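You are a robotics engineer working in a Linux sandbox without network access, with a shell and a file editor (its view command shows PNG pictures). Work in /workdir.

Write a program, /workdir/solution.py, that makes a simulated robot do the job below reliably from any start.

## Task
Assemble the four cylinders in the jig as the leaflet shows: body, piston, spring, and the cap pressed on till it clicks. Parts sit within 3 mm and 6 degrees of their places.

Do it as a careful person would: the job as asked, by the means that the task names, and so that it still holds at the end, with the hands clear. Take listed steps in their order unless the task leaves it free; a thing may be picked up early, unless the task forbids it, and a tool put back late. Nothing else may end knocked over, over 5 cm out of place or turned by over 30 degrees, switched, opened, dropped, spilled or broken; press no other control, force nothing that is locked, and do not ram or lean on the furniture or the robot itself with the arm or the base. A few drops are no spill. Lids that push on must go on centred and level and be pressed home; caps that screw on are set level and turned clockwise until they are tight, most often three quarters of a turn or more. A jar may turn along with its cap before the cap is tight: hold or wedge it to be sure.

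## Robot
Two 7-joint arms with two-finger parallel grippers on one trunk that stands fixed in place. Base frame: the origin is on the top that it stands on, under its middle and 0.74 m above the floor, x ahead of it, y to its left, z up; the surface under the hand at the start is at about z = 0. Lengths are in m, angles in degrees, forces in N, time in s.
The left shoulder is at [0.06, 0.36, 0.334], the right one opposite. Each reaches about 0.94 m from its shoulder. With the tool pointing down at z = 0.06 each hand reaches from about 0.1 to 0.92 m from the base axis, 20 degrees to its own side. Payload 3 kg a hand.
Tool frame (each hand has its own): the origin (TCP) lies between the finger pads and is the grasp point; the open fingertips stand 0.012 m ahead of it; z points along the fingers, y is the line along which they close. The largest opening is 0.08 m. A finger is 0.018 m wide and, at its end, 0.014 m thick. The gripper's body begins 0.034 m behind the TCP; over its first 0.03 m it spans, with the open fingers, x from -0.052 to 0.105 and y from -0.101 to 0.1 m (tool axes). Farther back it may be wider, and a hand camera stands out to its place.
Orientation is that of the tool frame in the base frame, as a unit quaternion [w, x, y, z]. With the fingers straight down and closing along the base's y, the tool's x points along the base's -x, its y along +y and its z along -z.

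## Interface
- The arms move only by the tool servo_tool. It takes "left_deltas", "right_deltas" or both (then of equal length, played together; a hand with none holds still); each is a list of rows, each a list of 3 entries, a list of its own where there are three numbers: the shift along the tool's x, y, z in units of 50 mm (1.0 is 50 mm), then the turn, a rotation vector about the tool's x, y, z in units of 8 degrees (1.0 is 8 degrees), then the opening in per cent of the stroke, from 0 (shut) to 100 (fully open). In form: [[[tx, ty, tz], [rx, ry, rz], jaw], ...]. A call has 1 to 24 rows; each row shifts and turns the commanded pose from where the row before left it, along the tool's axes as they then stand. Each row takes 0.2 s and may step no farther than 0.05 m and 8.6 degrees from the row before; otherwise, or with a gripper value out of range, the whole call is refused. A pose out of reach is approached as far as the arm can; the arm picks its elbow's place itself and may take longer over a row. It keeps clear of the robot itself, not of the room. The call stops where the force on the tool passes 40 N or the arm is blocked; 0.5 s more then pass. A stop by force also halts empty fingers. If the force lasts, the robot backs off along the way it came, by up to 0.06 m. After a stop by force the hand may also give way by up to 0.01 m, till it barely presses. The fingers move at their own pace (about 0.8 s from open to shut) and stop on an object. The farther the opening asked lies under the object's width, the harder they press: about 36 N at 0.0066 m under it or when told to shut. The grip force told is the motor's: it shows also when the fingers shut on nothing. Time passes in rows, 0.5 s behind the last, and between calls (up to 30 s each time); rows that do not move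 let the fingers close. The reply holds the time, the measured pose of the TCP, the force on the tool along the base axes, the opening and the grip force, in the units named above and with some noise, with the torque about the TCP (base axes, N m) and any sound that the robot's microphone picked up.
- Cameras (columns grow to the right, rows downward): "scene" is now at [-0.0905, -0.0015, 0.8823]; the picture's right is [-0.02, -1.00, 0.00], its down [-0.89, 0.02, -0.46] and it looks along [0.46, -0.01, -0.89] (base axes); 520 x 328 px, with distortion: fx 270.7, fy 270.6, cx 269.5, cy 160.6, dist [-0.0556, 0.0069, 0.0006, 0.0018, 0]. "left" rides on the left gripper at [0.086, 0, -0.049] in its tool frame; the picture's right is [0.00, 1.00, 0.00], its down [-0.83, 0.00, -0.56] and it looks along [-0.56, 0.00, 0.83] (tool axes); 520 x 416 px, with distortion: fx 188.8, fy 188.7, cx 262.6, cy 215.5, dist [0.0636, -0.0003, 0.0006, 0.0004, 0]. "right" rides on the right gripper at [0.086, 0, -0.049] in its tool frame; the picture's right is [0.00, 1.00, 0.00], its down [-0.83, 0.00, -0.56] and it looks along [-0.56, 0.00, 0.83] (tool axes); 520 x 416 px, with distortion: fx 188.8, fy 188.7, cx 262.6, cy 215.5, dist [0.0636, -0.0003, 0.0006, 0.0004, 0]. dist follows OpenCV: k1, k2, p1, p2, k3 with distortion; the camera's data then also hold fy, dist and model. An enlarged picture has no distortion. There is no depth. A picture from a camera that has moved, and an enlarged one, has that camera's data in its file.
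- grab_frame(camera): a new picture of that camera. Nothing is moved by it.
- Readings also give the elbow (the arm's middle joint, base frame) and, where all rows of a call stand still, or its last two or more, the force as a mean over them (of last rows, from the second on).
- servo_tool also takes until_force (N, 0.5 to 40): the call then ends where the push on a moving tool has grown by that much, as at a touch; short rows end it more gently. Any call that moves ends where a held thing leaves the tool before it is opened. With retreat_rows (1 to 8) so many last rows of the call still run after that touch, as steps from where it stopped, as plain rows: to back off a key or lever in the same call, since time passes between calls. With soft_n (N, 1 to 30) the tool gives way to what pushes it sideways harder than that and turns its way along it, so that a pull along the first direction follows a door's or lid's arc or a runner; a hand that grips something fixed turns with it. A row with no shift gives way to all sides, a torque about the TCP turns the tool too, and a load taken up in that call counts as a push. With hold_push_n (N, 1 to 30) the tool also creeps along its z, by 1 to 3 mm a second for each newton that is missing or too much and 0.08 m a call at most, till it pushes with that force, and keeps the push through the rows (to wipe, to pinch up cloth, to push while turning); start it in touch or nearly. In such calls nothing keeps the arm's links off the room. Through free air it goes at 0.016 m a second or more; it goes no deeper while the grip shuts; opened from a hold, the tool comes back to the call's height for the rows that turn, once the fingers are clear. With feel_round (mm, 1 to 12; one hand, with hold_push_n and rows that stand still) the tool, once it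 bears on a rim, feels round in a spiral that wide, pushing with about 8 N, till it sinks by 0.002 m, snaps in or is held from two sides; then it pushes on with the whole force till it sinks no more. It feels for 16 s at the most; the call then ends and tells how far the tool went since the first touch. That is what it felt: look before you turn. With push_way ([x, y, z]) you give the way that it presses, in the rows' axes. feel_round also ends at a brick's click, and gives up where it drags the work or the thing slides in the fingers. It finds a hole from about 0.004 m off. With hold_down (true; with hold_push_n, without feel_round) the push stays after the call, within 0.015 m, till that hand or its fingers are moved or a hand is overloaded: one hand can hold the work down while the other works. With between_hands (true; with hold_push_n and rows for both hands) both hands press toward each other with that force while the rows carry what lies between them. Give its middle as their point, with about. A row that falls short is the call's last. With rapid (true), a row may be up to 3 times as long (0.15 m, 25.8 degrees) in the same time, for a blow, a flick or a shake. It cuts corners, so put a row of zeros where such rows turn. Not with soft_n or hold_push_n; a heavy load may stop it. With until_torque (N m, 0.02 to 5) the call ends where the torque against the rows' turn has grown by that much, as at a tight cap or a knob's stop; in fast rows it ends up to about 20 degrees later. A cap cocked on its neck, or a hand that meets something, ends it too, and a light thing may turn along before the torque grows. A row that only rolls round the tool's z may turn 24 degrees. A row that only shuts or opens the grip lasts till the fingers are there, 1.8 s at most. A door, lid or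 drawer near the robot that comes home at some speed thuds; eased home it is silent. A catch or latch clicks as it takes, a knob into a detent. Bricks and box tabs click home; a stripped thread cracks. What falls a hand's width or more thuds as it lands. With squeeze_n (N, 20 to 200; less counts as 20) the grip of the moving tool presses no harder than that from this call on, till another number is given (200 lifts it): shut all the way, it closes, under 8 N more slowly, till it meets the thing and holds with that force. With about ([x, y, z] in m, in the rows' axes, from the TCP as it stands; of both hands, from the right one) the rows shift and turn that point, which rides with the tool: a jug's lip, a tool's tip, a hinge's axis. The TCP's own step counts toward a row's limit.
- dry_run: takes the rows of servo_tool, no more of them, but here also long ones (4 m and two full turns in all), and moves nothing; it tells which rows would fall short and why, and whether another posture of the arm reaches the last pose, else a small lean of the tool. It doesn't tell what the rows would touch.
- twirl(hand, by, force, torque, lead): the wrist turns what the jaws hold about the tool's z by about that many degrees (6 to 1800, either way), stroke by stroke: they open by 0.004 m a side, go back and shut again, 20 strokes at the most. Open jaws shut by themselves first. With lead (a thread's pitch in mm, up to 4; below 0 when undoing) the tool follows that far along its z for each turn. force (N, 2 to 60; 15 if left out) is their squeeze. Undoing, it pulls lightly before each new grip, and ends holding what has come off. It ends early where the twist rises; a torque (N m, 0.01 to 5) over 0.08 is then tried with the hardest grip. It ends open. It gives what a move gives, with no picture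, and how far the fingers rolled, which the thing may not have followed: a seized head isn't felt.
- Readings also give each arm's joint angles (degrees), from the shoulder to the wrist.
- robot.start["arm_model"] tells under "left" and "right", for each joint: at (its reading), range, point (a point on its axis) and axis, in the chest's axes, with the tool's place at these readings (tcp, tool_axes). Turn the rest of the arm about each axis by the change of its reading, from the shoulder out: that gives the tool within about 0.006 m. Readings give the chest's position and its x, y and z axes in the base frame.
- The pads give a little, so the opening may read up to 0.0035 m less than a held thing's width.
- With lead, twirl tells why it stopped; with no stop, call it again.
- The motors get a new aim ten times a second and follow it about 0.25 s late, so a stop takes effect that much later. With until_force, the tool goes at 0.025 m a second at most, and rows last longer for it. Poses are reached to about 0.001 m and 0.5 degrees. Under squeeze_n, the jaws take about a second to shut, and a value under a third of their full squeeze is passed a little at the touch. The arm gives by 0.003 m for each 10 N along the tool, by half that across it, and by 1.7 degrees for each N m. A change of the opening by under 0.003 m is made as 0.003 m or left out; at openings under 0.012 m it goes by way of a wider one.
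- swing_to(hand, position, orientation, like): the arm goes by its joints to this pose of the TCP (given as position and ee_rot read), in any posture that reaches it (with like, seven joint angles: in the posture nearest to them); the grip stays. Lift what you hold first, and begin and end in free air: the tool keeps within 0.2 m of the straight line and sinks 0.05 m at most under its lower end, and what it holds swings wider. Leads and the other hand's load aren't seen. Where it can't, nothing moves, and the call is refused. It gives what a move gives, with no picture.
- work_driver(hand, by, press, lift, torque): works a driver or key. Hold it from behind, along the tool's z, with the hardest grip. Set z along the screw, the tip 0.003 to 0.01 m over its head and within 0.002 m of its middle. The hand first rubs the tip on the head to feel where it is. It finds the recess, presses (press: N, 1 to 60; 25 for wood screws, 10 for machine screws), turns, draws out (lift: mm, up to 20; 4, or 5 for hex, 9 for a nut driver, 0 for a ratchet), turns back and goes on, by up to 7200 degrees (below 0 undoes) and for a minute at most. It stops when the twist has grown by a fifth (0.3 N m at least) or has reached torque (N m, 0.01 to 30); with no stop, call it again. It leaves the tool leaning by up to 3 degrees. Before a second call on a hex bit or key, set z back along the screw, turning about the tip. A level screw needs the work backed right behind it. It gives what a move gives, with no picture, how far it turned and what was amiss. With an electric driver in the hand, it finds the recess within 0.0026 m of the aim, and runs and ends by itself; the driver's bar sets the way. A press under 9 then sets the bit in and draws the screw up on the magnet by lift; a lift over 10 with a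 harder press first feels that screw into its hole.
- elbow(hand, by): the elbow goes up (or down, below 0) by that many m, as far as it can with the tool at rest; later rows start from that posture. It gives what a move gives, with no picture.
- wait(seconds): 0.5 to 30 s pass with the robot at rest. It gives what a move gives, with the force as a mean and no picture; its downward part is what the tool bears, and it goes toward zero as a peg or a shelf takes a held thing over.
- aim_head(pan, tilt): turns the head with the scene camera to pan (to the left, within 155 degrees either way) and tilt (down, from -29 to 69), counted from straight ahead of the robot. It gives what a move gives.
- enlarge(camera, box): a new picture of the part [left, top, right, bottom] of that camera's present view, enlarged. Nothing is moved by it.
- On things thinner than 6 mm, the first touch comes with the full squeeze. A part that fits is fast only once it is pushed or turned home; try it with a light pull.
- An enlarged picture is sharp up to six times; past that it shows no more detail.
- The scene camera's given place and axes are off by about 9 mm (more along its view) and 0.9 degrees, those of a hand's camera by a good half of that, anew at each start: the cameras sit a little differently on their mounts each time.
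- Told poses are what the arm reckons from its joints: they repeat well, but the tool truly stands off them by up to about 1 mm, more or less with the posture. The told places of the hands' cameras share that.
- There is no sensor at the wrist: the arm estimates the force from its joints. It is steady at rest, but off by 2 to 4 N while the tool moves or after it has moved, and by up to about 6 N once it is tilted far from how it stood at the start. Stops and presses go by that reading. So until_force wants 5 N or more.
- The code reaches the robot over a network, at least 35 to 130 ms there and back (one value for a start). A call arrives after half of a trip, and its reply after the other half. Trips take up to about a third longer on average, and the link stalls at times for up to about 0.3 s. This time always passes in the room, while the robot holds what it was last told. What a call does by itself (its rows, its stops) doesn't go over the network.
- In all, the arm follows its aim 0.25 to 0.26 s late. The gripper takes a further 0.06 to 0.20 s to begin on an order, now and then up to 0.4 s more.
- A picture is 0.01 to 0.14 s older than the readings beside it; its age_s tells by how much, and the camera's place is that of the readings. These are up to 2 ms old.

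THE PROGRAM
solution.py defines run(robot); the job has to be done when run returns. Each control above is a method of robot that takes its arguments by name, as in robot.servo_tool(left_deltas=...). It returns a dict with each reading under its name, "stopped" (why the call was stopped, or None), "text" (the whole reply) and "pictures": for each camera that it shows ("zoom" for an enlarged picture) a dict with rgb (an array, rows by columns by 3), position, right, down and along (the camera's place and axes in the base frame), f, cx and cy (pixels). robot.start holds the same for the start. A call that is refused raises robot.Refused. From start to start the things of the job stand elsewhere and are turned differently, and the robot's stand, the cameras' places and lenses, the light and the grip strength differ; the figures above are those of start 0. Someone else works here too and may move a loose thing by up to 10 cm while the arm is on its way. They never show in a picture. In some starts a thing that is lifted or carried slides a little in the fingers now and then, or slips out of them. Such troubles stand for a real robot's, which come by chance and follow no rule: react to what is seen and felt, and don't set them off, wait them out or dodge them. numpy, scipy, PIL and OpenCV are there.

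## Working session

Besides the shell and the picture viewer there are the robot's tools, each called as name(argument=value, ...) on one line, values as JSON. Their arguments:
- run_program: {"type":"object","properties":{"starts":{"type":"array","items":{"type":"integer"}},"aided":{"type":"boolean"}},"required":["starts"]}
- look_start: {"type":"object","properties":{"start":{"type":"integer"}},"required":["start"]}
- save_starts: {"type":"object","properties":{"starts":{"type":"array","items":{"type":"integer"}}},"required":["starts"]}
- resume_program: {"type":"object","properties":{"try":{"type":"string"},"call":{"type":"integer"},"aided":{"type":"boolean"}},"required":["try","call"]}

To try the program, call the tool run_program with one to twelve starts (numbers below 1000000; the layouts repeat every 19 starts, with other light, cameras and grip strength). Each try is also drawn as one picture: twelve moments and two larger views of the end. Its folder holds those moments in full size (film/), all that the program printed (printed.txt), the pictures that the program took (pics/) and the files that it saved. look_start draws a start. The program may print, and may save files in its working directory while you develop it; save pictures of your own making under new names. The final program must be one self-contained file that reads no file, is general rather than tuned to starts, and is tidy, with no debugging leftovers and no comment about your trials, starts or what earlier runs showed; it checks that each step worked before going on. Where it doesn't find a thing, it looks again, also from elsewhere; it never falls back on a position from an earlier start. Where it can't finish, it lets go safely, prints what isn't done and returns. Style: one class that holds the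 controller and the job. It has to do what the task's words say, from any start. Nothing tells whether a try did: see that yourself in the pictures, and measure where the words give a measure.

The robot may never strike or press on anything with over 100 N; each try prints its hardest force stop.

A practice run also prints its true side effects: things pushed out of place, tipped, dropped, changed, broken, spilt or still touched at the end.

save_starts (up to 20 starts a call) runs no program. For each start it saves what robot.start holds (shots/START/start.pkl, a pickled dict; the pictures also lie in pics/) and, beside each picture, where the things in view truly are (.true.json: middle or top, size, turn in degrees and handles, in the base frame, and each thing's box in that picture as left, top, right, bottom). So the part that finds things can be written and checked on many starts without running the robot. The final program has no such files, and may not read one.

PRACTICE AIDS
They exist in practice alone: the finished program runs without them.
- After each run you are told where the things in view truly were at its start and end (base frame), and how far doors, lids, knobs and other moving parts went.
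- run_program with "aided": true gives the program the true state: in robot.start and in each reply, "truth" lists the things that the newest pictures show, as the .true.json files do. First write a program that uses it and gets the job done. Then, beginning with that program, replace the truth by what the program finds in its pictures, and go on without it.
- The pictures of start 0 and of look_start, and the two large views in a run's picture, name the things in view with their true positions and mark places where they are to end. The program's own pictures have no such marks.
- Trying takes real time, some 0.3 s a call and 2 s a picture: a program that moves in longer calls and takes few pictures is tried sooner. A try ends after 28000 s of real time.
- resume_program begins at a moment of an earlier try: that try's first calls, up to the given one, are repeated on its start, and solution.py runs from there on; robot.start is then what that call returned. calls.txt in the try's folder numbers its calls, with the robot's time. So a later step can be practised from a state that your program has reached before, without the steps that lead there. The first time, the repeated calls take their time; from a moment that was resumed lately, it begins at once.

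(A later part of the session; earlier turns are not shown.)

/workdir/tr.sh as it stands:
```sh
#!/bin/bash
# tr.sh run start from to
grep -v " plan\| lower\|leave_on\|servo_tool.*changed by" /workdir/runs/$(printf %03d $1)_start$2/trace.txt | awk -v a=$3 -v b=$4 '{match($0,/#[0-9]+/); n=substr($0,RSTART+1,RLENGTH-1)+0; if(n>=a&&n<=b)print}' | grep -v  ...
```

```bash
cd /workdir; cat src/17_grasp.py src/16_find.py
```

```text
def tip_depth(tilt):
    """How far the fingers' lowest corners lie under the TCP."""
    return 0.012 * np.cos(np.radians(tilt)) + 0.009 * abs(np.sin(np.radians(tilt)))


def righting_tilt(held):
    """The tool's tilt, within what the hand can do near the bench, that holds a part most nearly upright."""
    return float(np.clip(np.degrees(np.arctan2(held.axis[0], -held.axis[2])), *TILT_RANGE))


def lean_left(held):
    """The angle by which a held part still leans at that tilt."""
    return np.degrees(np.arccos(np.clip((tool_axes(0, righting_tilt(held)) @ held.axis)[2], -1, 1)))


def as_held(thing, place, axes):
    """A part in the frame of a tool that shuts on it here; a spring is counted whichever end up suits best."""
    held = in_tool(thing, place, axes)
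    ends = [held, make_thing(held.name, held.place + held.axis * held.height, -held.axis)]
    return min(ends[:1 + (thing.name == "spring")], key=lean_left)


def lowest_tcp(tilt):
    """How near to the bench the TCP may come at a tilt."""
    return max(tip_depth(tilt) + 0.0015, 0.02 * (tilt > 42))


def setting_height(held):
    """The TCP's height at which a held part, as upright as it can be held, touches the bench."""
    return -lowest(carried(held, np.zeros(3), tool_axes(0, righting_tilt(held))))


def opening_for(thing, place, axes):
    """The opening at which the fingers clear a part with the tool at this pose."""
    return round(thing.width + JAW_ROOM + 2 * abs((thing.place + thing.axis * thing.grip - place) @ axes[:, 1]), 3)


def grasps(thing):
    """Tool poses that take a part: (cost, place, axes, part as held).

    One that can't right it may still move it into the open. Out of a corner, one finger sweeps a spring to the middle.
    """
    grip = thing.place + thing.axis * thing.grip
    tips = max(grip[2] - 0.006, lowest(thing) + 0.0015)
    nudges = [(0, 0, 0), (0, 0, 0.004), (-0.003, 0, 0), (0.003, 0, 0)] + [(-0.007, 0, 0), (0.007, 0, 0)] * (not stands(thing))
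    sweeps = [(0.007, aside, 0) for aside in (-0.026, -0.014, 0, 0.014, 0.026) if thing.name == "spring"]
    for turn, tilt, (shift, aside, lift) in [*itertools.product(range(0, 360, 15), (0, -10, -20, 15, 30, 42), nudges),
                                             *itertools.product(range(0, 360, 5), [42], sweeps)]:
        yaw = azimuth(thing.axis) + turn
        place, axes = np.append(grip[:2], tips + tip_depth(tilt) + lift) + heading(yaw) * shift, tool_axes(yaw, tilt)
        askew, off_middle = abs(axes[:, 1] @ thing.axis), abs((grip - place) @ axes[:, 0])
        if (askew < 0.3 or thing.name == "spring") and off_middle < 0.0088:
            held = as_held(thing, place, axes)
            fall = max(lowest_tcp(righting_tilt(held)) - setting_height(held), 0)
            cost = abs(tilt) / 30 + min(max(lean_left(held) - 22, 0) / 4, 8) + 3 * askew * (askew < 0.99) + 600 * fall
            cost += 250 * abs(shift) + (250 if stands(thing) else 600) * lift + 20 * np.sqrt(abs(aside))
            yield cost, place + axes[:, 1] * aside, axes, held


def colour_at(views, points, things=()):
    """The name of the colour that the views show at these points."""
    colours = [np.zeros((1, 3))]
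    for view in views:
        pixels = project(view, points)
        shown = in_picture(view, pixels) & ~is_hidden(things, points, view.place)
        colours.append(sample(smoothed(view), pixels[None])[0][shown] / np.median(view.rgb @ GREY))
    red, green, blue = colour = np.median(np.vstack(colours), 0)
    if red > 1.5 * max(green, blue):
        return "red"
    if blue > 1.45 * red:
        return "blue"
    return "black" if colour @ GREY < 0.78 else "silver"


def colour_of(views, thing):
    """The colour of a part's face, or of its side if it lies."""
    corners = shape_of(thing.section)[0]
    radius, height = thing.face if stands(thing) else corners[np.argmax(corners[:, 0])] + [0, 0.002]
    return colour_at(views, thing.place + height * thing.axis + radius * spokes(thing.axis, UP, 48), [thing])


def ring_map(grey, step):
    """How much each cell is the middle of a bright, glittering ring of wire: a standing spring from above."""
    def blurred(image, by):
        return cv2.GaussianBlur(image, (0, 0), by / step)

    glitter = np.log(blurred(abs(blurred(grey, 0.00025) - blurred(grey, 0.0007)), 0.0004) + 0.01) / 2
    cues, scores = blurred(np.dstack([grey, glitter]), 0.0005), 0
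    for way in spokes(UP, heading(0), 16)[:, :2]:
        inside, wire, outside = (np.roll(cues, np.rint(way * radius / step).astype(int), (0, 1))
                                 for radius in (0.0032, 0.0062, 0.0092))
        scores = scores + np.tanh(np.maximum(np.minimum(wire - inside, 2 * (wire - outside)) / 0.3, -0.3))
    return scores.mean(2) / 16


def coil_map(grey, step, axis):
    """How much each cell is the middle of a short run of coils: a spring that lies along this axis."""
    grey = grey - cv2.GaussianBlur(grey, (0, 0), 0.00125 / step)
    phase = np.tensordot(axis[:2], np.indices(grey.shape), 1) * step * 2 * np.pi / COIL_PITCH
    wave = np.hypot(*(cv2.GaussianBlur(np.float32(grey * part(phase)), (0, 0), 0.0015 / step) for part in (np.cos, np.sin)))
    wave /= wave + 0.02
    around = level_grid((-0.016, -0.016), (0.016 + step / 2,) * 2, 0, step)
    along, across = abs(around @ axis), abs(around @ np.cross(UP, axis))
    inside, beside = np.uint8((along < 0.0045) & (across < 0.003)), np.float32((along < 0.005) & (abs(across - 0.013) < 0.002))
    return cv2.erode(wave, inside) - cv2.filter2D(wave, -1, beside / beside.sum())


def fit_coils(view, spring):
    """How evenly a lying spring is striped, and the spring turned square to its stripes."""
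    around = level_grid((-0.007,) * 2, (0.0071,) * 2, 0, 0.00025)
    grey = np.log(sample(view.rgb, project(view, middle_of(spring) + UP * 0.005 + around)).min(2) + 15)
    ripple, weights = grey - ndimage.gaussian_filter(grey, 5), np.maximum(1 - np.sum((around / 0.007) ** 2, 2) ** 2, 0)
    ways = spokes(UP, heading(0), 180)[:90]
    waves = abs(np.tensordot(weights * ripple, np.exp(2j * np.pi * around @ ways.T / COIL_PITCH), 2))
    evenness = waves.max() / np.sqrt(weights.sum() * np.sum(weights * ripple ** 2) / 2 + 1e-9)
    return float(evenness), moved([spring], 0, UP * np.radians(azimuth(ways[np.argmax(waves)]) - COIL_SLANT - azimuth(spring.axis)))[0]


def spring_maps(view, springs, reach, step):
    """Like match_map, for springs, whose wire shows no clean outline."""
    shifts = level_grid((-reach - 0.016,) * 2, (reach + 0.016,) * 2, 0, step)
    pixels = project(view, middle_of(springs[0]) + UP * 0.0035 + shifts)
    grey = np.log(sample(view.rgb, pixels).min(2) + 15)
    maps = np.array([ring_map(grey, step) if stands(spring) else coil_map(grey, step, spring.axis) for spring in springs])
    inner = slice(int(0.016 / step), -int(0.016 / step))
    return shifts[inner, inner], (maps * in_picture(view, pixels, 16))[:, inner, inner]


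def sightings(view, things, reach, step):
    """Where a view seems to show a part in one of these poses, shifted by up to reach: (score, part), best first."""
    is_spring = things[0].name == "spring"
    shifts, maps = spring_maps(view, things, reach, step / 2) if is_spring else match_map(view, things, reach, step)
    best, seen = maps.max(0), []
    for row, column in np.argwhere((best == ndimage.maximum_filter(best, 25 if is_spring else 15)) & (best > 0.3)):
        near = np.s_[max(row - 8, 0):row + 9, max(column - 8, 0):column + 9]
        weights = np.maximum(best[near] - 0.8 * best[row, column], 0)
        shift = np.tensordot(weights, shifts[near], 2) / weights.sum()
        score, thing = float(best[row, column]), moved([things[np.argmax(maps[:, row, column])]], shift)[0]
        if is_spring and not stands(thing):
            evenness, thing = fit_coils(view, thing)
            score = np.sqrt(score * evenness)
        seen.append((score, thing))
    return sorted(seen, key=lambda sighting: -sighting[0])


def poses_of(name, spot, tilt):
    """A part over a spot at one tilt, turned every way that looks different."""
    yaws = range(0, 180 if name == "spring" else 360, 15) if tilt % 180 else [0]
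    return [resting(name, spot, tilt, yaw) for yaw in yaws]


def free_ways(thing):
    """The shifts, and for a part that lies the turn, that are open to it."""
    return np.vstack([np.eye(6)[:3]] + [np.r_[0, 0, 0, UP / 0.02]] * int(abs(thing.axis[2]) < 0.7))


def gap(first, second):
    return np.linalg.norm((middle_of(first) - middle_of(second))[:2])


def with_things(heights, things):
    heights = heights.copy()
    for points in map(skin_of, things):
        np.maximum.at(heights, map_cells(points), points[:, 2])
    return with_slopes(heights)


def find_parts(tiles, name, tilt, is_open):
    """The parts of one kind, at one tilt, that overlapping views from above show: (score, part), best first."""
    floors = (0.003, CHUTE_FLOOR) if "body" in name else (0.003,)
    seen = [(score, thing, tile) for tile in tiles for floor in floors
            for score, thing in sightings(tile, poses_of(name, tile.spot + UP * floor, tilt), tile.reach, 0.001) if is_open(thing)]
    seen.sort(key=lambda sighting: -sighting[0])
    found = []
    for _ in range(25):
        if not seen:
            break
        score, thing, first = seen[0]
        seen = [other for other in seen if gap(other[1], thing) > 0.012]
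        if name != "spring":
            views = [tile for tile in tiles if in_picture(tile, project(tile, thing.place), 20)]
            views = sorted(views, key=lambda tile: np.linalg.norm(tile.place - thing.place))[:4] or [first]
            thing, = refine(views, [thing], free_ways(thing), (0.001, 0.0005))
            score = scorer(views, [thing], 0.0005)().mean() * (colour_of(views, thing) == thing.colour)
        if score > SEARCH_SCORE and lowest(thing) > -0.004 and all(gap(thing, other) > 0.012 for _, other in found):
            found.append((score, thing))
    return sorted(found, key=lambda sighting: -sighting[0])


def fit_spring(view, spring, reach):
    """A spring where a close view shows it, standing or lying, or None."""
    floor = np.append(middle_of(spring)[:2], lowest(spring))
    seen = [sighting for tilt in (0, 90) for sighting in sightings(view, poses_of("spring", floor, tilt), reach, 0.0005)]
    score, spring = max(seen, key=lambda sighting: sighting[0], default=(0, None))
    return [spring] if score > CLOSE_SCORE else None


def fit_rigid(view, things, reach):
    """Things that stand on each other where a close view shows them, or None."""
    first = things[0]
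    guesses = [first] if stands(first) else [moved([first], 0, UP * turn)[0] for turn in np.radians(np.arange(-30, 31, 6))]
    for _, seen in sightings(view, guesses, reach, 0.0005)[:1]:
        things = refine([view], [seen] + moved(things, seen.place - first.place)[1:], np.delete(free_ways(first), 2, 0))
        if scorer([view], things, 0.0004)()[0] > 0.4:
            return things
    return None


def fit_held(view, thing, tcp, across):
    """A held part where a view shows it, or None. It slides down easily; any other shift has to show plainly."""
    def score(things):
        return scorer([view], things, 0.0004)()[0]

    ahead, pitch = np.cross(across, UP), across / 0.02
    ways = np.array([[*across, 0, 0, 0], [*UP, 0, 0, 0], [*ahead, 0, 0, 0], [*np.cross(pitch, middle_of(thing) - tcp), *pitch]])
    if thing.name == "spring":
        best = refine([view], [thing], ways[:1])
    else:
        best = max((refine([view], moved([thing], -UP * slide), ways[:2]) for slide in (0, 0.003, 0.006)), key=score)
        free = max((refine([view], moved([thing], shift), ways) for shift in 0.004 * np.array([0 * UP, -UP, ahead, -ahead])), key=score)
        best = free if score(free) > score(best) + 0.08 else best
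    return best[0] if score(best) > 0.35 else None


def presence(view, thing, below):
    """How well a view shows a part where it belongs, in or on those below it; of a spring the top coil counts."""
    view.screens = below
    shown = make_thing("coil", thing.place + UP * 0.0133) if thing.name == "spring" else thing
    shown, = refine([view], [shown], np.eye(6)[:2], (0.001, 0.0004))
    return scorer([view], [shown], 0.0004)()[0] * (thing.name != "cap" or colour_of([view], shown) == thing.colour)
```

```bash
cd /workdir; cat src/50_search.py; ./tr.sh 24 2 290 384; cat rl.py | head -120
```

```text
    # ---------------------------------------------------------------- finding the parts

    def update_map(self, more=()):
        self.heights = with_things(self.bench, [*self.parts, *sum(self.stacks, []), *more])

    def scan(self, hand, spots, height=0.35):
        """Enlarged views of squares of the bench, each with the whole picture from the same stand."""
        self.take_turn(hand)
        self.set_jaw(hand, STROKE)
        tiles = []
        for spot in spots:
            if self.look_down(hand, spot, height, 0):
                whole, reach = self.frame(hand), 0.34 * height
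                tiles.append(self.enlarge(hand, spot + box_skin((-reach, -reach, 0), np.array([reach, reach, 0.01]), 1)))
                tiles[-1].spot, tiles[-1].reach, tiles[-1].whole = spot, reach, whole
        return tiles

    def scan_half(self, hand, shift=0.0, height=0.35):
        """Scans that side of the station on which an arm stands."""
        side = 1 if hand == "left" else -1
        spots = [on_jig(self.jig[hand], [ahead + shift, side * (aside + shift), -STRIP_HEIGHT])
                 for k, aside in enumerate((0.06, 0.19, 0.32, 0.44)) for ahead in (-0.07, 0.08, 0.23)[::(-1) ** k]]
        return self.scan(hand, spots, height)

    def survey(self):
        """Finds the jig, calibrates both hand cameras on it, maps the bench and lists the parts."""
        for hand in HANDS:
            self.park(hand)
        rough = self.find_jig()
        self.heights = fenced(guessed_heights(rough), rough)
        self.bench = np.zeros(MAP_SHAPE, np.float32)
        tiles, hues, labels = [], [], []
        for hand in HANDS:
            self.take_turn(hand)
            labels += self.calibrate(hand, rough)
            half = self.scan_half(hand)
            hues += [bench_hue([tile.whole for tile in half], self.jig[hand])] * len(half)
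            tiles += half
        jig = np.mean([self.jig[hand] for hand in HANDS], 0)
        self.bench = fenced(survey_heights([tile.whole for tile in tiles], hues), jig)
        for label in label_middles():
            colour = colour_at(labels, on_jig(jig, [label]))
            piston = "silver piston" if colour == "black" else "black piston"
            self.wanted.append([f"{colour} body", piston, "spring", "cap"])
            self.seats.append(make_thing("seat", on_jig(jig, label + [SEAT_BEHIND_STRIP, 0, 0])))
            self.stacks.append([])
        for name in PARTS:
            self.note_parts(tiles, name)

    def missing(self, name):
        """How many parts of a kind are neither in the jig nor known on the bench."""
        return sum(self.wanted, []).count(name) - sum(thing.name == name for thing in self.parts + sum(self.stacks, []))

    def is_open(self, thing):
        """Whether a part could be here, with what is known to stand about and what close looks have not borne out."""
        low = ndimage.minimum(self.bench[map_cells(middle_of(thing) + 0.015 * spokes(UP, heading(0), 8))]) < 0.06
        others = self.parts + sum(self.stacks, [])
        doubts = sum(other.name == thing.name and gap(thing, other) < 0.008 for other in self.doubted)
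        return low and doubts < 3 and all(gap(thing, other) > 0.4 * (thing.width + other.width) + 0.004 for other in others)

    def note_parts(self, tiles, name):
        """Adds the missing parts of a kind that these views show, standing ones first."""
        for tilt in (0,) + PARTS[name][5]:
            if self.missing(name) > 0:
                for _, thing in find_parts(tiles, name, tilt, self.is_open)[:self.missing(name)]:
                    if name == "spring":
                        thing.place += UP * (self.floor_at(middle_of(thing)) - lowest(thing))
                    self.parts.append(thing)
        self.update_map()

    def floor_at(self, point):
        """The height of the bench, or of the tray, under a point."""
        return min(self.bench[map_cells(point + 0.006 * spokes(UP, heading(0), 8))].min(), TRAY_FLOOR)

    def search_near(self, hand, name, point):
        """Looks for a missing part around a point, in widening rounds."""
        for offsets in ([(-0.05, 0), (0.05, 0)], [(0.06, 0.1), (-0.06, 0.1), (-0.06, -0.1), (0.06, -0.1)]):
            if self.missing(name) > 0:
                self.note_parts(self.scan(hand, [np.append(point[:2] + offset, 0) for offset in offsets]), name)

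    def search_all(self):
        """Looks for missing parts all over the station, from other stands than before."""
        shift, height = self.search_stands.pop(0)
        for hand in HANDS:
            if any(self.missing(name) > 0 for name in PARTS):
                tiles = self.scan_half(hand, shift, height)
                for name in PARTS:
                    self.note_parts(tiles, name)

    def measure(self, hand, things, reach, yaw, like=None):
        """Things as they stand now, from a close view straight down; None if they aren't seen within reach."""
        first = things[0]
        if not self.look_down(hand, middle_of(first), 0.16, yaw, like):
            return None
        view = self.enlarge(hand, middle_of(first) + (0.025 + reach) * box_skin(-np.ones(3), np.ones(3), 2) * [1, 1, 0.3])
        return fit_spring(view, first, reach) if first.name == "spring" else fit_rigid(view, things, reach)
    #301-305 t=466 measure[right, [<silver piston [427.4, -439.8, 3.2] UP>], 0.0180, -45.0000] -> [<silver piston [428.2, -439.5, 3.2] UP>] | off truth [0.2, 0.5, -1.3] tilt 0
    #305-311 t=478 grip[<silver piston [428.2, -439.5, 3.2] UP>, right, [428.2, -439.5, 44.2], R(yaw -45 tilt 42)] -> None held <silver piston [-27.5, -0.0, 29.8] ax[0.67, 0.0, -0.74]> holds True
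    #311-313 t=479 measure[right, [<black body [297.7, -321.9, 14.0] UP>], 0.0060, -14.9552] -> [<black body [298.7, -321.0, 14.0] UP>] | off truth [0.7, 1.0, -0.5] tilt 0
  #311-318 t=488 insert[right, 3] -> True
#301-321 t=491 add_part[3] -> None stacks [2, 2, 2, 2] clicked []
    #321-325 t=498 measure[right, [<spring [143.3, -23.3, 0.0] UP>], 0.0180, -135.0000] -> [<spring [144.5, -21.9, 0.0] UP>] | off truth [-0.5, 1.1, 0.0] tilt 0
    #325-331 t=510 grip[<spring [144.5, -21.9, 0.0] UP>, right, [144.5, -21.9, 16.4], R(yaw 60 tilt 30)] -> None held <spring [-8.1, -0.0, 14.6] ax[0.5, 0.0, -0.87]> holds True
    #331-333 t=512 measure[right, [<black body [297.6, -117.0, 14.0] UP>, <silver piston [297.6, -117.0, 17.0] UP>], 0.0060, 60.0695] -> [<black body [297.8, -116.7, 14.0] UP>, <silver piston [297.8, -116.7, 17.0] UP>] | off truth
  #331-338 t=519 insert[right, 0] -> True
#321-341 t=522 add_part[0] -> None stacks [3, 2, 2, 2] clicked []
    #342-344 t=531 measure[left, [<spring [481.8, -168.1, 0.0] UP>], 0.0180, 30.0000] -> [<spring [481.9, -168.5, 0.0] UP>] | off truth [-1.1, -0.5, 0.0] tilt 0
    #344-350 t=544 grip[<spring [481.9, -168.5, 0.0] UP>, left, [481.9, -168.5, 13.5], R(yaw 30 tilt 0)] -> None held <spring [0.2, -0.0, 13.4] ax[0.0, 0.0, -1.0]> holds True
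    #350-352 t=545 measure[left, [<red body [297.5, -184.9, 14.0] UP>, <black piston [297.5, -184.9, 17.0] UP>], 0.0060, 15.0002] -> [<red body [296.9, -186.9, 14.0] UP>, <black piston [296.9, -186.9, 17.0] UP>] | off truth [-1.1,
  #350-357 t=553 insert[left, 1] -> True
#341-360 t=556 add_part[1] -> None stacks [3, 3, 2, 2] clicked []
    #363-365 t=570 measure[right, [<spring [506.7, -660.2, 0.0] UP>], 0.0180, -30.0000] -> [<spring [507.3, -658.8, 0.0] UP>] | off truth [0.3, 2.2, 0.0] tilt 0
    #365-371 t=582 grip[<spring [507.3, -658.8, 0.0] UP>, right, [507.3, -658.8, 16.4], R(yaw -45 tilt 30)] -> None held <spring [-7.6, -0.0, 13.7] ax[0.5, 0.0, -0.87]> holds True
    #371-373 t=586 measure[right, [<silver body [296.5, -253.0, 14.0] UP>, <black piston [296.5, -253.0, 17.0] UP>], 0.0060, 15.0510] -> [<silver body [297.7, -252.6, 14.0] UP>, <black piston [297.7, -252.6, 17.0] UP>] | off truth
  #371-378 t=593 insert[right, 2] -> True
#360-381 t=596 add_part[2] -> None stacks [3, 3, 3, 2] clicked []
    #381-383 t=600 measure[right, [<spring [428.6, 95.0, 11.0] ax[1.0, -0.03, 0.0]>], 0.0180, -1.9989] -> [<spring [430.9, 96.4, 11.0] ax[1.0, 0.0, 0.0]>] | off truth [0.9, 1.4, 1.0] tilt 90
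    #383-391 t=614 grip[<spring [430.9, 96.4, 11.0] ax[1.0, 0.0, 0.0]>, right, [430.9, 96.4, 19.9], R(yaw 0 tilt -20)] -> None held None holds False
#381-398 t=620 add_part[3] -> None stacks [3, 3, 3, 2] clicked []
from t12 import *
import core,glob,os
exec(open('/workdir/dev/trace.py').read().split('def run')[0])
def run_dir(r,s): return f'/workdir/runs/{r:03d}_start{s}'
def calls(L,name): return [l for l in L if l.get('call')==name]
def pics(L,c,tag=None):
    M={l['hand']:l['mount'] for l in L if l.get('note') and 'mount' in l}; out=[]
    for l in L:
        if 'pic' in l and c['n0']<l['n']<=c['n'] and (tag is None or l['tag']==tag):
            v=make_view(l['pic'],M.get(l['cam'],np.zeros(6))); v.l=l; out.append(v)
    return out
def tool(l,h):
    w,x,y,z=l['state'][h+'_ee_rot']; return np.array(l['state'][h+'_position']),Rotation.from_quat([x,y,z,w]).as_matrix()
def draw(v,things,s=1):
    im=bgr(v,s); p,_=outline(things,v.place)
    for u in project(v,p): cv2.circle(im,tuple(np.int32(np.rint(((u+0.5)*s-0.5)*16))),8,(0,0,255),-1,cv2.LINE_AA,4)
    return im
def nearest(l,th):
    c=[t for t in l['truth'] or [] if NAMES.get(t['name'])==th.name]
    return min(c,key=lambda t:np.linalg.norm(t['centre']-middle_of(th))) if c else None
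class Fake:
    class Refused(Exception): pass
    def __init__(s,k): s.start=pickle.load(open(f'/workdir/shots/{k%19}/start.pkl','rb'))
def rebuild(L,n,s=0):
    "an Assembler as it was after robot call n"
    a=Assembler(Fake(s))
    for l in L:
        if l['n']>n: break
        if l.get('reply'): a.state=l['state']
        if 'mount' in l: a.mount[l['hand']]=l['mount']; a.jig[l['hand']]=l['jig']
        if 'bench' in l: a.bench=np.float32(l['bench'])
        if 'call' in l: a.parts,a.stacks,a.seats=l['parts'],l['stacks'],l['seats']
    a.update_map(); return a
```

```bash
cd /workdir; python3 seg.py 24 2 412 430; python3 seg.py 24 2 461 478; cat seg.py; cat dev/trace.py; cat dev/log.py
```

```text
412 servo 647.7 r [520.2 139.9  60. ] R(yaw 30 tilt -22) F [0.5, -0.8, -0.3] op 0.0251 0.0 q [ 60  41 -12 111   0   7  21]
413 servo 653.2 r [494.2 215.6 106.6] R(yaw 119 tilt 8) F [1.0, 0.1, 1.7] op 0.0251 0.1 q [ 49  48   7  79 -15  57 -56]
415 servo 655.2 r [494.2 215.7 106.9] R(yaw 119 tilt 8) F [1.1, 0.2, 1.7] op 0.028 0.0 q [ 49  48   7  79 -15  57 -56]
416 servo 656.6 r [535.9 137.7  52.7] R(yaw 120 tilt -20) F [-1.1, -0.7, 0.6] op 0.028 0.1 q [ 22  49  24  97   3  34 -85]
417 servo 657.9 r [537.6 135.6  32.2] R(yaw 120 tilt -20) F [-0.8, -0.9, 0.6] op 0.028 0.0 q [ 22  51  24  96   3  33 -85]
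418 servo 661.5 r [533.5 142.   15.9] R(yaw 120 tilt -20) F [-1.5, 0.2, -0.5] op 0.028 0.1 q [ 23  54  23  94   2  33 -84]
419 servo 663.5 r [533.6 142.   16. ] R(yaw 120 tilt -20) F [-1.4, 0.1, -0.6] op 0.0123 29.0 q [ 23  54  23  94   2  33 -84]
420 servo 665.0 r [538.1 133.9  53.4] R(yaw 120 tilt -20) F [-0.4, -0.8, -0.5] op 0.0123 29.7 q [ 21  49  25  97   3  35 -85]
421 servo 667.7 r [520.8 139.9  40.5] R(yaw 120 tilt 46) F [2.5, 0.9, 1.5] op 0.0123 29.2 q [ 64  61 -10  70 -32  76 -47]
422 servo 668.7 r [520.7 141.2  35.1] R(yaw 120 tilt 45) F [2.7, 1.3, 8.6] op 0.0123 29.7 q [ 64  62 -10  70 -32  74 -46]
423 servo 669.9 r [520.7 141.   35. ] R(yaw 120 tilt 46) F [2.7, 3.7, 1.0] op 0.0123 29.4 q [ 64  62 -10  70 -32  75 -47] stopped in row 3 (right hand): the force on the tool changed by as much as was asked; the commanded pose now lies on the row's line, as far along as t
424 servo 671.2 r [519.7 140.9  35.7] R(yaw 120 tilt 46) F [3.1, 2.4, 3.2] op 0.0244 0.0 q [ 64  62 -10  69 -32  76 -47]
425 servo 672.6 r [518.9 141.3  74.9] R(yaw 120 tilt 46) F [1.8, 0.8, 0.2] op 0.0244 0.0 q [ 65  58 -10  72 -32  78 -48]
426 servo 674.7 r [519.1 139.7 149. ] R(yaw 120 tilt 46) F [2.0, 0.3, 1.2] op 0.0244 0.0 q [ 65  50 -10  74 -33  82 -51]
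427 swing 677.8 l [355.9 360.3 686.4] R(yaw -0 tilt -0) F [0.2, -0.3, 0.4] op 0.0252 0.0 q [ 15 -33  -8  95  -5 117   6]
428 servo 679.0 l [355.9 360.4 686.3] R(yaw -0 tilt -0) F [0.3, -0.1, 0.4] op 0.0252 0.0 q [ 15 -33  -8  95  -5 117   6]
429 servo 683.0 l [601.8 135.5 106.2] R(yaw -0 tilt 8) F [-0.2, -0.8, 1.2] op 0.0252 0.0 q [ 22  28   0 113   4  46  19]
462 servo 736.0 r [565.2 186.8 106.1] R(yaw 26 tilt 8) F [-0.4, -0.7, 1.3] op 0.0267 0.0 q [46 57  0 62  3 68 20]
463 servo 737.4 r [484.3 148.1  52.7] R(yaw 26 tilt -21) F [1.7, 0.7, 0.0] op 0.0267 0.1 q [ 63  40 -13 113  -8   9  36]
464 servo 738.8 r [484.  148.3  32.1] R(yaw 26 tilt -20) F [0.0, -0.4, 1.4] op 0.0267 0.0 q [ 63  43 -12 112  -8   8  36]
465 servo 742.1 r [488.7 150.5  16.7] R(yaw 26 tilt -20) F [1.4, 0.7, -0.1] op 0.0267 0.1 q [ 62  46 -12 110  -8   7  36]
466 servo 743.9 r [488.8 150.5  16.7] R(yaw 26 tilt -20) F [1.6, 0.4, 0.5] op 0.012 28.5 q [ 62  46 -12 110  -8   7  36]
467 servo 745.5 r [481.1 146.9  54.4] R(yaw 26 tilt -20) F [-0.1, -0.9, 0.1] op 0.012 28.5 q [ 63  40 -13 114  -8  10  36]
468 servo 751.2 r [512.6 147.3  98. ] R(yaw 113 tilt 38) F [3.5, 0.5, 1.7] op 0.012 27.5 q [ 61  51  -6  78 -32  73 -38]
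469 servo 752.7 r [520.7 140.2  39.5] R(yaw 120 tilt 46) F [3.4, 1.3, 1.6] op 0.012 27.9 q [ 62  61  -6  69 -35  77 -46]
470 servo 753.7 r [520.  140.3  33.2] R(yaw 120 tilt 45) F [2.3, 0.4, 5.9] op 0.012 28.2 q [ 61  62  -6  69 -35  76 -45]
471 servo 755.0 r [520.4 140.2  32.7] R(yaw 120 tilt 45) F [3.1, -0.5, 2.6] op 0.012 28.0 q [ 61  62  -6  69 -35  76 -46] stopped in row 3 (right hand): the force on the tool changed by as much as was asked; the commanded pose now lies on the row's line, as far along as t
472 servo 756.3 r [519.9 140.3  33.1] R(yaw 120 tilt 46) F [4.7, -0.4, 4.4] op 0.0241 0.1 q [ 61  62  -6  69 -35  77 -45]
473 servo 757.7 r [519.2 140.3  72. ] R(yaw 120 tilt 46) F [2.0, 1.1, 0.3] op 0.0241 0.1 q [ 62  58  -6  71 -36  79 -47]
474 servo 764.0 r [ 451.8 -324.6  640. ] R(yaw 15 tilt 5) F [1.2, -1.2, 0.9] op 0.0241 0.1 q [ 37 -20 -21  91 -12 113  -1]
475 servo 765.8 r [ 357.8 -360.3  687.2] R(yaw 0 tilt 0) F [2.6, -0.5, 0.2] op 0.0241 0.1 q [ 34 -34 -17  94 -11 119  14]
476 servo 771.5 l [527.6  74.7 159.5] R(yaw -96 tilt 9) F [0.4, 1.3, 0.7] op 0.0799 0.1 q [ 30  16   3 126 -14  42 -53]
476 servo 771.5 r [ 357.7 -360.4  687.2] R(yaw 0 tilt 0) F [0.5, -0.7, 0.4] op 0.0241 0.1 q [ 34 -34 -17  94 -11 119  14]
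477 servo 772.8 l [503.   60.1 106.4] R(yaw -105 tilt 8) F [0.8, 0.1, 2.6] op 0.0799 0.1 q [ 33  20   2 128 -14  35 -58]
477 servo 772.8 r [ 357.7 -360.4  687.2] R(yaw 0 tilt 0) F [0.4, -0.4, 0.3] op 0.0241 0.1 q [ 34 -34 -17  94 -11 119  14]
import sys
from rl import *
r,s,a,b=map(int,sys.argv[1:5]); L=load(run_dir(r,s))
for l in L:
    if l.get('reply') and a<=l['n']<=b:
        st=l['state']; hs=[h for h in HANDS if not abs(np.radians(st[h+"_joint angles"])-PARKED).max()<0.5] or ['left']
        extra=[x[:150] for x in st['text'].split('\n') if not x.startswith(('left','right','chest','head','time','truth','stops so far','hardest press'))]
        for h in hs: print(l['n'],l['what'][:5],st['time'],h[0],np.round(np.array(st[h+'_position'])*1e3,1),short(tool(l,h)[1]),'F',st[h+'_ft_force'],'op',st[h+'_opening'],st[h+'_grip_force'],'q',np.round(st[h+'_joint angles']).astype(int),*extra)


NAMES={'black cylinder body':'black body','red cylinder body':'red body','silver cylinder body':'silver body','small silver piston':'silver piston','large black piston':'black piston','return spring':'spring','blue end cap':'cap'}
def short(x):
    if isinstance(x, SimpleNamespace) and hasattr(x, 'section'):
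        return f"<{x.name} {np.round(x.place*1e3,1).tolist()} ax{np.round(x.axis,2).tolist()}>"
    if isinstance(x, np.ndarray) and x.shape == (3, 3):
        return f"R(yaw {azimuth(np.cross(x[:,1],UP)):.0f} tilt {np.degrees(np.arcsin(x[2,0])):.0f})"
    if isinstance(x, np.ndarray) and x.shape == (7,): return 'q' + str(np.round(np.degrees(x)).astype(int).tolist())
    if isinstance(x, np.ndarray) and x.shape == (3,): return str(np.round(x * 1e3, 1).tolist())
    if isinstance(x, (list, tuple)): return '[' + (', '.join(map(short, x)) if len(x) < 6 else f'{len(x)} items') + ']'
    if isinstance(x, float): return f'{x:.4f}'
    return str(x)[:30]


def run(robot):
    R = Logged(robot); a = Assembler(R); depth = [0]
    def plain(x):
        if isinstance(x, SimpleNamespace): return x if hasattr(x, 'section') else None
        if isinstance(x, (list, tuple)): return [plain(y) for y in x] if len(x) < 20 else None
        return x if isinstance(x, (str, float, int, bool, np.ndarray, np.bool_)) else None
    def vs_truth(th):
        c = [t for t in R.truth if NAMES.get(t['name']) == th.name]
        if not c: return ''
        t = min(c, key=lambda t: np.linalg.norm(t['centre'] - middle_of(th)))
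        return f" | off truth {np.round((middle_of(th) - t['centre']) * 1e3, 1).tolist()} tilt {t['tilt']}"
    def wrap(name, quiet=False):
        f = getattr(a, name)
        def g(*args, **kw):
            tag, n0 = R.tag, R.n; R.tag = name; depth[0] += 1; t0 = time.process_time()
            given = copy.deepcopy(plain(list(args))); text = short(list(args)) if name not in ('plan_grasp', 'calibrate') else ''
            before = copy.deepcopy(a.held)
            try: out = f(*args, **kw)
            finally: depth[0] -= 1; R.tag = tag
            more = ''
            if name == 'measure' and out: more = vs_truth(out[0])
            if name in ('line_up', 'grip', 'pick'):
                h = out if name == 'pick' else args[0] if name == 'line_up' else args[1]
                more = f" held {short(a.held[h])} holds {a.holds(h)}" + (vs_truth(carried(a.held[h], *a.pose(h))) if a.held[h] and name == 'line_up' else '')
                if name == 'line_up': text = ''; more += f" was {short(before[h])} shift {short(out - a.seats[args[1]].place)}"
            if name == 'lower': text = ''; more = f" F={a.state[args[0] + '_ft_force']}"
            if name in ('add_part', 'press'): more = f" stacks {[len(s) for s in a.stacks]} clicked {sorted(a.clicked)}"
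            if name in ('search_near', 'search_all'): more = ' ' + ' '.join(short(t) for t in a.parts if name == 'search_all' or t.name == args[1])
            if name == 'calibrate': R.note(hand=args[0], mount=a.mount[args[0]], jig=a.jig[args[0]])
            if name == 'survey':
                R.note(bench=a.bench.astype(np.float16), parts=a.parts); print('wanted', [w[0] for w in a.wanted], 'missing', {n: a.missing(n) for n in PARTS if a.missing(n)})
            R.note(call=name, n0=n0, args=given, out=plain(out), held=before, stacks=copy.deepcopy(a.stacks), seats=copy.deepcopy(a.seats), parts=copy.deepcopy(a.parts))
            if not quiet or not out:
                print('  ' * depth[0] + f"#{n0}-{R.n} t={R.last['time']:.0f} cpu{time.process_time() - t0:.1f} {name}{text} -> {short(out) if name != 'calibrate' else len(out)}{more}", flush=True)
            if name in EVENTS and (name != 'measure' or not out) or name == 'insert' and not out:
                events.append(f"{name}@{n0}")
            return out
        setattr(a, name, g)
    events = []; EVENTS = 'search_near search_all measure put_down withdraw'.split()
    for name in 'survey calibrate search_near search_all measure plan_grasp lower pick grip line_up put_down insert leave_on press add_part withdraw'.split(): wrap(name)
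    for name in 'travel look_down come_over scan'.split(): wrap(name, True)
    out = open('trace.txt', 'w'); real = sys.stdout; sys.stdout = out
    try:
        a.work()
    except Exception:
        traceback.print_exc(file=out); traceback.print_exc(file=real)
    finally:
        sys.stdout = real; out.close()
    print(*[l for l in open('trace.txt') if l.startswith(('Not done', 'Stopped', 'While'))], end='')
    print('stacks', [len(s) for s in a.stacks], 'pressed', sorted(a.pressed), 'calls', R.n, 'pics', R.pics, 'time', R.last['time'], 'bumps', sum(map(len, a.bumps.values())), *events)


import copy, pickle, sys, time, traceback
np.set_printoptions(precision=4, suppress=True, linewidth=200)


class Logged:
    def __init__(self, robot):
        self._r = robot; self.start = robot.start; self.Refused = robot.Refused
        self.tag = ''; self.last = robot.start; self.n = 0; self.truth = []; self.out = open('log.pkl', 'wb'); self.verbose = False
        self.t0 = time.time(); self.pics = 0

    def note(self, **kw):
        pickle.dump(dict(note=True, n=self.n, **kw), self.out); self.out.flush()

    def __getattr__(self, name):
        def call(**kw):
            self.n += 1
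            try:
                r = getattr(self._r, name)(**kw)
            except self.Refused as e:
                print(f'  #{self.n} {name} REFUSED {e}'); raise
            if name == 'dry_run':
                return r
            if r.get('truth') is not None and r.get('pictures'):
                self.truth = r['truth']
            if 'left_position' in r:
                self.last = r
                pickle.dump(dict(reply=True, n=self.n, what=name, state={a: b for a, b in r.items() if a not in ('pictures', 'arm_model', 'truth')}), self.out)
                extra = [l for l in r['text'].split('\n') if not l.startswith(('left', 'right', 'chest', 'head', 'time', 'truth', 'stops so far', 'hardest press'))]
                h = kw.get('hand') or ('left' if 'left_deltas' in kw else 'right')
                if r['stopped'] or extra or self.verbose:
                    print(f'  #{self.n} {name} t={r["time"]} {h} p={r[h+"_position"]} F={r[h+"_ft_force"]} op={r[h+"_opening"]}/{r[h+"_grip_force"]} q={np.round(r[h+"_joint angles"])} stop={str(r["stopped"])[:70]} {[e[:200] for e in extra if not e.startswith("stopped in row")]}')
            for k, p in (r.get('pictures') or {}).items():
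                self.pics += 1
                p = dict(p); p['rgb'] = cv2.imencode('.png', np.asarray(p['rgb']))[1]
                pickle.dump(dict(n=self.n, tag=self.tag, cam=kw.get('camera'), box=kw.get('box'), pic=p, truth=r.get('truth'),
                                 state={a: b for a, b in self.last.items() if a not in ('pictures', 'text', 'arm_model', 'truth')}), self.out)
                self.out.flush()
            return r
        return call
```

```bash
cd /workdir; grep -h -A3 "put_down" runs/02[0-4]_start*/trace.txt | grep -E "put_down|measure" | grep -v "^ *$" | cut -c1-200 | head -90
```

```text
  #337-344 t=526 cpu0.2 put_down[right] -> None
    #345-348 t=534 cpu0.3 measure[right, [<spring [172.1, 9.8, 7.0] ax[-0.37, -0.93, 0.0]>], 0.0120, -111.4380, q[73, 22, 0, 144, 3, 34, -178]] -> None
  #252-257 t=407 cpu0.3 put_down[right] -> None
  #812-818 t=992 cpu0.3 put_down[right] -> None
#909-916 t=1170 cpu0.4 put_down[right] -> None
  #313-318 t=464 cpu0.2 put_down[left] -> None
    #319-321 t=468 cpu0.1 measure[left, [<spring [410.2, -160.1, 0.0] ax[0.0, 0.0, 1.0]>], 0.0120, -75.0000, q[55, 43, 1, 107, -1, 30, -18]] -> None
  #338-345 t=516 cpu0.2 put_down[right] -> None
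    #347-350 t=529 cpu0.1 measure[left, [<spring [372.8, -170.2, 0.0] ax[0.0, 0.0, 1.0]>], 0.0120, -75.0000, q[59, 41, 1, 110, -1, 29, -15]] -> [<spring [376.1, -170.8, 0.0] ax[0.0, 0.0, 1.0]>] | off 
  #411-420 t=638 cpu0.8 put_down[right] -> None
  #368-375 t=553 cpu0.2 put_down[left] -> None
    #376-378 t=557 cpu0.1 measure[left, [<spring [170.2, 18.1, 0.0] ax[0.0, 0.0, 1.0]>], 0.0120, -120.0000, q[53, 21, 8, 156, -46, 4, -13]] -> None
  #408-415 t=612 cpu0.2 put_down[left] -> None
    #419-421 t=624 cpu0.1 measure[right, [<spring [169.9, 18.3, 0.0] ax[0.0, 0.0, 1.0]>], 0.0120, -0.0000, q[73, 22, 0, 154, -1, 4, 75]] -> [<spring [171.1, 15.2, 0.0] ax[0.0, 0.0, 1.0]>] | off truth 
  #320-326 t=508 cpu0.9 put_down[left] -> None
    #328-332 t=517 cpu0.4 measure[left, [<spring [176.8, -26.5, 0.0] ax[0.0, 0.0, 1.0]>], 0.0180, -75.0000, q[73, 22, 0, 152, -1, 6, -1]] -> [<spring [179.0, -22.9, 0.0] ax[0.0, 0.0, 1.0]>] | off trut
  #357-364 t=582 cpu0.4 put_down[right] -> None
    #367-370 t=599 cpu0.3 measure[left, [<spring [500.3, -235.7, 0.0] ax[0.0, 0.0, 1.0]>], 0.0180, -105.0000, q[53, 60, 1, 73, -1, 47, -51]] -> [<spring [500.4, -239.7, 0.0] ax[0.0, 0.0, 1.0]>] | off 
  #250-255 t=384 cpu0.4 put_down[right] -> None
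    #258-262 t=398 cpu0.2 measure[left, [<black piston [260.0, -19.9, 0.0] ax[0.0, 0.0, 1.0]>], 0.0180, -120.0000, q[62, 19, 0, 149, 0, 12, -58]] -> [<black piston [259.1, -20.8, 0.0] ax[0.0, 0.0, 1.0
  #413-420 t=657 cpu0.3 put_down[right] -> None
    #423-425 t=670 cpu0.2 measure[left, [<spring [520.0, 90.8, 0.0] ax[0.0, 0.0, 1.0]>], 0.0180, -75.0000, q[30, 33, 1, 128, -1, 19, -44]] -> [<spring [519.9, 92.9, 0.0] ax[0.0, 0.0, 1.0]>] | off trut
  #794-799 t=1088 cpu0.3 put_down[right] -> None
    #801-803 t=1099 cpu0.2 measure[left, [<cap [260.3, -18.1, 0.0] ax[0.0, 0.0, 1.0]>], 0.0180, -90.0000, q[63, 23, 0, 148, 1, 9, -29]] -> [<cap [260.8, -19.9, 0.0] ax[0.0, 0.0, 1.0]>] | off truth [-0
  #841-846 t=1159 cpu0.4 put_down[left] -> None
    #847-849 t=1162 cpu0.1 measure[left, [<cap [260.0, -18.5, 0.0] ax[0.0, 0.0, 1.0]>], 0.0180, -45.0000, q[62, 23, 0, 148, -1, 9, 18]] -> [<cap [260.3, -19.4, 0.0] ax[0.0, 0.0, 1.0]>] | off truth [0.
  #887-892 t=1222 cpu0.4 put_down[left] -> None
    #893-895 t=1225 cpu0.1 measure[left, [<cap [259.3, -19.2, 0.0] ax[0.0, 0.0, 1.0]>], 0.0180, -45.0000, q[62, 24, 0, 148, -1, 9, 18]] -> [<cap [258.8, -19.2, 0.0] ax[0.0, 0.0, 1.0]>] | off truth [-0
  #933-938 t=1285 cpu0.4 put_down[left] -> None
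    #939-941 t=1288 cpu0.2 measure[left, [<cap [259.3, -19.0, 0.0] ax[0.0, 0.0, 1.0]>], 0.0180, -15.0000, q[62, 23, 0, 148, 0, 9, 47]] -> [<cap [259.0, -19.7, 0.0] ax[0.0, 0.0, 1.0]>] | off truth [0.0
  #981-986 t=1349 cpu0.4 put_down[left] -> None
    #987-989 t=1352 cpu0.2 measure[left, [<cap [259.1, -20.2, 0.0] ax[0.0, 0.0, 1.0]>], 0.0180, -15.0000, q[63, 24, 0, 148, 0, 9, 47]] -> [<cap [258.5, -21.1, 0.0] ax[0.0, 0.0, 1.0]>] | off truth [-0.
  #1028-1033 t=1412 cpu0.4 put_down[left] -> None
    #1034-1036 t=1415 cpu0.2 measure[left, [<cap [260.3, -20.8, 0.0] ax[0.0, 0.0, 1.0]>], 0.0180, -15.0000, q[62, 24, 0, 148, 0, 9, 47]] -> [<cap [260.6, -20.2, 0.0] ax[0.0, 0.0, 1.0]>] | off truth [-
  #1075-1080 t=1476 cpu0.4 put_down[left] -> None
    #1081-1083 t=1479 cpu0.1 measure[left, [<cap [259.4, -20.3, 0.0] ax[0.0, 0.0, 1.0]>], 0.0180, -45.0000, q[62, 24, 0, 148, -1, 9, 18]] -> [<cap [259.5, -20.8, 0.0] ax[0.0, 0.0, 1.0]>] | off truth [
  #1121-1126 t=1538 cpu0.4 put_down[left] -> None
  #336-343 t=502 cpu0.4 put_down[right] -> None
    #347-349 t=514 cpu0.3 measure[left, [<spring [466.0, -150.6, 0.0] ax[0.0, 0.0, 1.0]>], 0.0180, -0.0000, q[51, 46, 1, 101, -1, 33, 52]] -> [<spring [464.7, -154.7, 0.0] ax[0.0, 0.0, 1.0]>] | off tr
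  #377-385 t=581 cpu0.4 put_down[right] -> None
    #389-391 t=594 cpu0.3 measure[left, [<spring [487.2, -160.1, 0.0] ax[0.0, 0.0, 1.0]>], 0.0180, -0.0000, q[51, 49, 0, 95, 0, 36, 51]] -> [<spring [482.2, -160.2, 0.0] ax[0.0, 0.0, 1.0]>] | off trut
  #531-537 t=814 cpu0.4 put_down[right] -> None
    #539-541 t=818 cpu0.2 measure[right, [<cap [182.1, 2.7, 0.0] ax[0.0, 0.0, 1.0]>], 0.0180, 30.0000, q[77, 21, -3, 156, 13, 4, 32]] -> [<cap [180.4, -2.1, 0.0] ax[0.0, 0.0, 1.0]>] | off truth [0.4, 
  #363-370 t=554 cpu0.4 put_down[left] -> None
    #374-377 t=571 cpu0.3 measure[right, [<spring [175.8, 6.6, 0.0] ax[0.0, 0.0, 1.0]>], 0.0180, 135.0000, q[75, 21, -1, 155, 5, 3, -66]] -> [<spring [180.7, 2.2, 0.0] ax[0.0, 0.0, 1.0]>] | off truth 
  #767-772 t=1034 cpu0.3 put_down[left] -> None
    #773-775 t=1037 cpu0.1 measure[left, [<cap [181.2, -0.2, 0.0] ax[0.0, 0.0, 1.0]>], 0.0180, -75.0000, q[80, 21, -4, 156, 19, 4, -18]] -> [<cap [181.6, -1.2, 0.0] ax[0.0, 0.0, 1.0]>] | off truth [0.
  #814-819 t=1093 cpu0.3 put_down[left] -> None
  #860-865 t=1155 cpu0.3 put_down[left] -> None
    #866-868 t=1158 cpu0.2 measure[left, [<cap [180.7, 0.5, 0.0] ax[0.0, 0.0, 1.0]>], 0.0180, -60.0000, q[62, 21, 4, 156, -22, 4, 28]] -> [<cap [181.1, -0.2, 0.0] ax[0.0, 0.0, 1.0]>] | off truth [0.1,
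  #908-913 t=1216 cpu0.3 put_down[left] -> None
    #914-916 t=1219 cpu0.1 measure[left, [<cap [180.7, 0.1, 0.0] ax[0.0, 0.0, 1.0]>], 0.0180, -90.0000, q[62, 21, 4, 156, -21, 4, -3]] -> [<cap [181.2, -0.3, 0.0] ax[0.0, 0.0, 1.0]>] | off truth [0.2,
  #954-961 t=1279 cpu0.4 put_down[left] -> None
  #1002-1007 t=1340 cpu0.3 put_down[left] -> None
    #1008-1010 t=1345 cpu0.2 measure[left, [<cap [181.2, -0.1, 0.0] ax[0.0, 0.0, 1.0]>], 0.0180, 30.0000, q[80, 21, -4, 156, 20, 4, 87]] -> [<cap [180.1, -0.3, 0.0] ax[0.0, 0.0, 1.0]>] | off truth [-0
  #1049-1054 t=1404 cpu0.3 put_down[left] -> None
  #423-429 t=687 cpu0.4 put_down[left] -> None
    #430-432 t=693 cpu0.4 measure[left, [<spring [507.4, -24.0, 0.0] ax[0.0, 0.0, 1.0]>], 0.0180, 15.0000, q[44, 38, -3, 119, -20, 19, 75]] -> [<spring [502.2, -21.0, 0.0] ax[0.0, 0.0, 1.0]>] | off tr
  #367-372 t=609 cpu0.4 put_down[left] -> None
    #373-375 t=613 cpu0.2 measure[left, [<spring [178.9, 25.1, 0.0] ax[0.0, 0.0, 1.0]>], 0.0180, -60.0000, q[54, 21, 6, 157, -44, 3, 44]] -> [<spring [179.4, 21.5, 0.0] ax[0.0, 0.0, 1.0]>] | off truth
  #367-372 t=580 cpu0.4 put_down[left] -> None
    #373-375 t=587 cpu0.3 measure[left, [<spring [481.9, -57.5, 0.0] ax[0.0, 0.0, 1.0]>], 0.0180, -30.0000, q[45, 39, 0, 115, 0, 26, 14]] -> [<spring [478.7, -62.9, 0.0] ax[0.0, 0.0, 1.0]>] | off trut
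  #353-358 t=559 cpu0.5 put_down[right] -> None
    #359-361 t=563 cpu0.3 measure[right, [<spring [488.2, -14.7, 0.0] ax[0.0, 0.0, 1.0]>], 0.0180, -15.0000, q[39, 34, 0, 124, 0, 21, 54]] -> [<spring [483.5, -16.5, 0.0] ax[0.0, 0.0, 1.0]>] | off tru
  #339-346 t=523 cpu0.4 put_down[left] -> None
    #346-349 t=530 cpu0.4 measure[left, [<spring [507.2, -3.5, 0.0] ax[0.0, 0.0, 1.0]>], 0.0180, -15.0000, q[42, 36, -4, 125, -11, 10, 35]] -> [<spring [502.2, -1.4, 0.0] ax[0.0, 0.0, 1.0]>] | off tru
  #407-412 t=648 cpu0.4 put_down[right] -> None
    #412-414 t=653 cpu0.3 measure[right, [<spring [535.5, 141.2, 7.0] ax[-0.49, 0.87, 0.0]>], 0.0180, 119.4276, q[61, 66, -7, 64, -32, 75, -47]] -> [<spring [533.6, 141.6, 7.0] ax[-0.5, 0.87, 0.0]>] |
  #420-425 t=673 cpu0.4 put_down[right] -> None
    #428-430 t=683 cpu0.3 measure[left, [<spring [523.4, 136.4, 0.0] ax[0.0, 0.0, 1.0]>], 0.0180, -0.0000, q[25, 31, 1, 132, -1, 17, 26]] -> None
  #467-473 t=758 cpu0.4 put_down[right] -> None
    #475-478 t=773 cpu0.3 measure[left, [<spring [523.1, 135.4, 0.0] ax[0.0, 0.0, 1.0]>], 0.0180, -105.0000, q[25, 31, 1, 132, -1, 17, -78]] -> None
  #500-505 t=820 cpu0.3 put_down[right] -> None
  #366-371 t=565 cpu0.4 put_down[left] -> None
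    #374-376 t=576 cpu0.3 measure[right, [<spring [486.2, -103.7, 0.0] ax[0.0, 0.0, 1.0]>], 0.0180, -0.0000, q[30, 29, 0, 135, -1, 15, 32]] -> [<spring [481.8, -99.1, 0.0] ax[0.0, 0.0, 1.0]>] | off tr
  #770-775 t=1028 cpu0.3 put_down[left] -> None
    #775-779 t=1038 cpu0.3 measure[left, [<cap [179.1, 0.2, 0.0] ax[0.0, 0.0, 1.0]>], 0.0180, 105.0000, q[67, 20, 2, 156, -12, 3, -175]] -> [<cap [179.9, 1.4, 0.0] ax[0.0, 0.0, 1.0]>] | off truth [-0.
  #824-829 t=1094 cpu0.4 put_down[left] -> None
    #829-831 t=1098 cpu0.2 measure[left, [<cap [178.8, 0.4, 0.0] ax[0.0, 0.0, 1.0]>], 0.0180, 30.0000, q[77, 20, -2, 156, 13, 4, 92]] -> [<cap [178.8, -0.1, 0.0] ax[0.0, 0.0, 1.0]>] | off truth [-1.2,
  #876-881 t=1154 cpu0.3 put_down[left] -> None
    #881-883 t=1156 cpu0.1 measure[left, [<cap [178.8, -0.5, 0.0] ax[0.0, 0.0, 1.0]>], 0.0180, 30.0000, q[76, 20, -2, 156, 11, 4, 94]] -> [<cap [179.7, 0.2, 0.0] ax[0.0, 0.0, 1.0]>] | off truth [-0.3,
  #928-933 t=1213 cpu0.4 put_down[left] -> None
    #933-935 t=1214 cpu0.2 measure[left, [<cap [179.2, 1.6, 0.0] ax[0.0, 0.0, 1.0]>], 0.0180, -15.0000, q[78, 20, -3, 156, 15, 3, 45]] -> [<cap [179.2, 0.9, 0.0] ax[0.0, 0.0, 1.0]>] | off truth [0.2, 
  #980-985 t=1271 cpu0.4 put_down[left] -> None
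    #985-987 t=1273 cpu0.2 measure[left, [<cap [178.2, 0.3, 0.0] ax[0.0, 0.0, 1.0]>], 0.0180, 30.0000, q[77, 20, -2, 156, 13, 4, 92]] -> [<cap [178.2, 0.4, 0.0] ax[0.0, 0.0, 1.0]>] | off truth [-0.8, 
  #1032-1037 t=1331 cpu0.4 put_down[left] -> None
    #1037-1039 t=1334 cpu0.2 measure[left, [<cap [179.6, 0.7, 0.0] ax[0.0, 0.0, 1.0]>], 0.0180, 15.0000, q[76, 20, -2, 156, 11, 3, 78]] -> [<cap [179.8, 0.2, 0.0] ax[0.0, 0.0, 1.0]>] | off truth [-0.2
  #1084-1089 t=1390 cpu0.3 put_down[left] -> None
    #1089-1091 t=1392 cpu0.1 measure[left, [<cap [180.1, 0.7, 0.0] ax[0.0, 0.0, 1.0]>], 0.0180, 15.0000, q[76, 20, -2, 156, 11, 3, 78]] -> [<cap [179.4, 0.9, 0.0] ax[0.0, 0.0, 1.0]>] | off truth [-0.6
  #1136-1141 t=1447 cpu0.3 put_down[left] -> None
```

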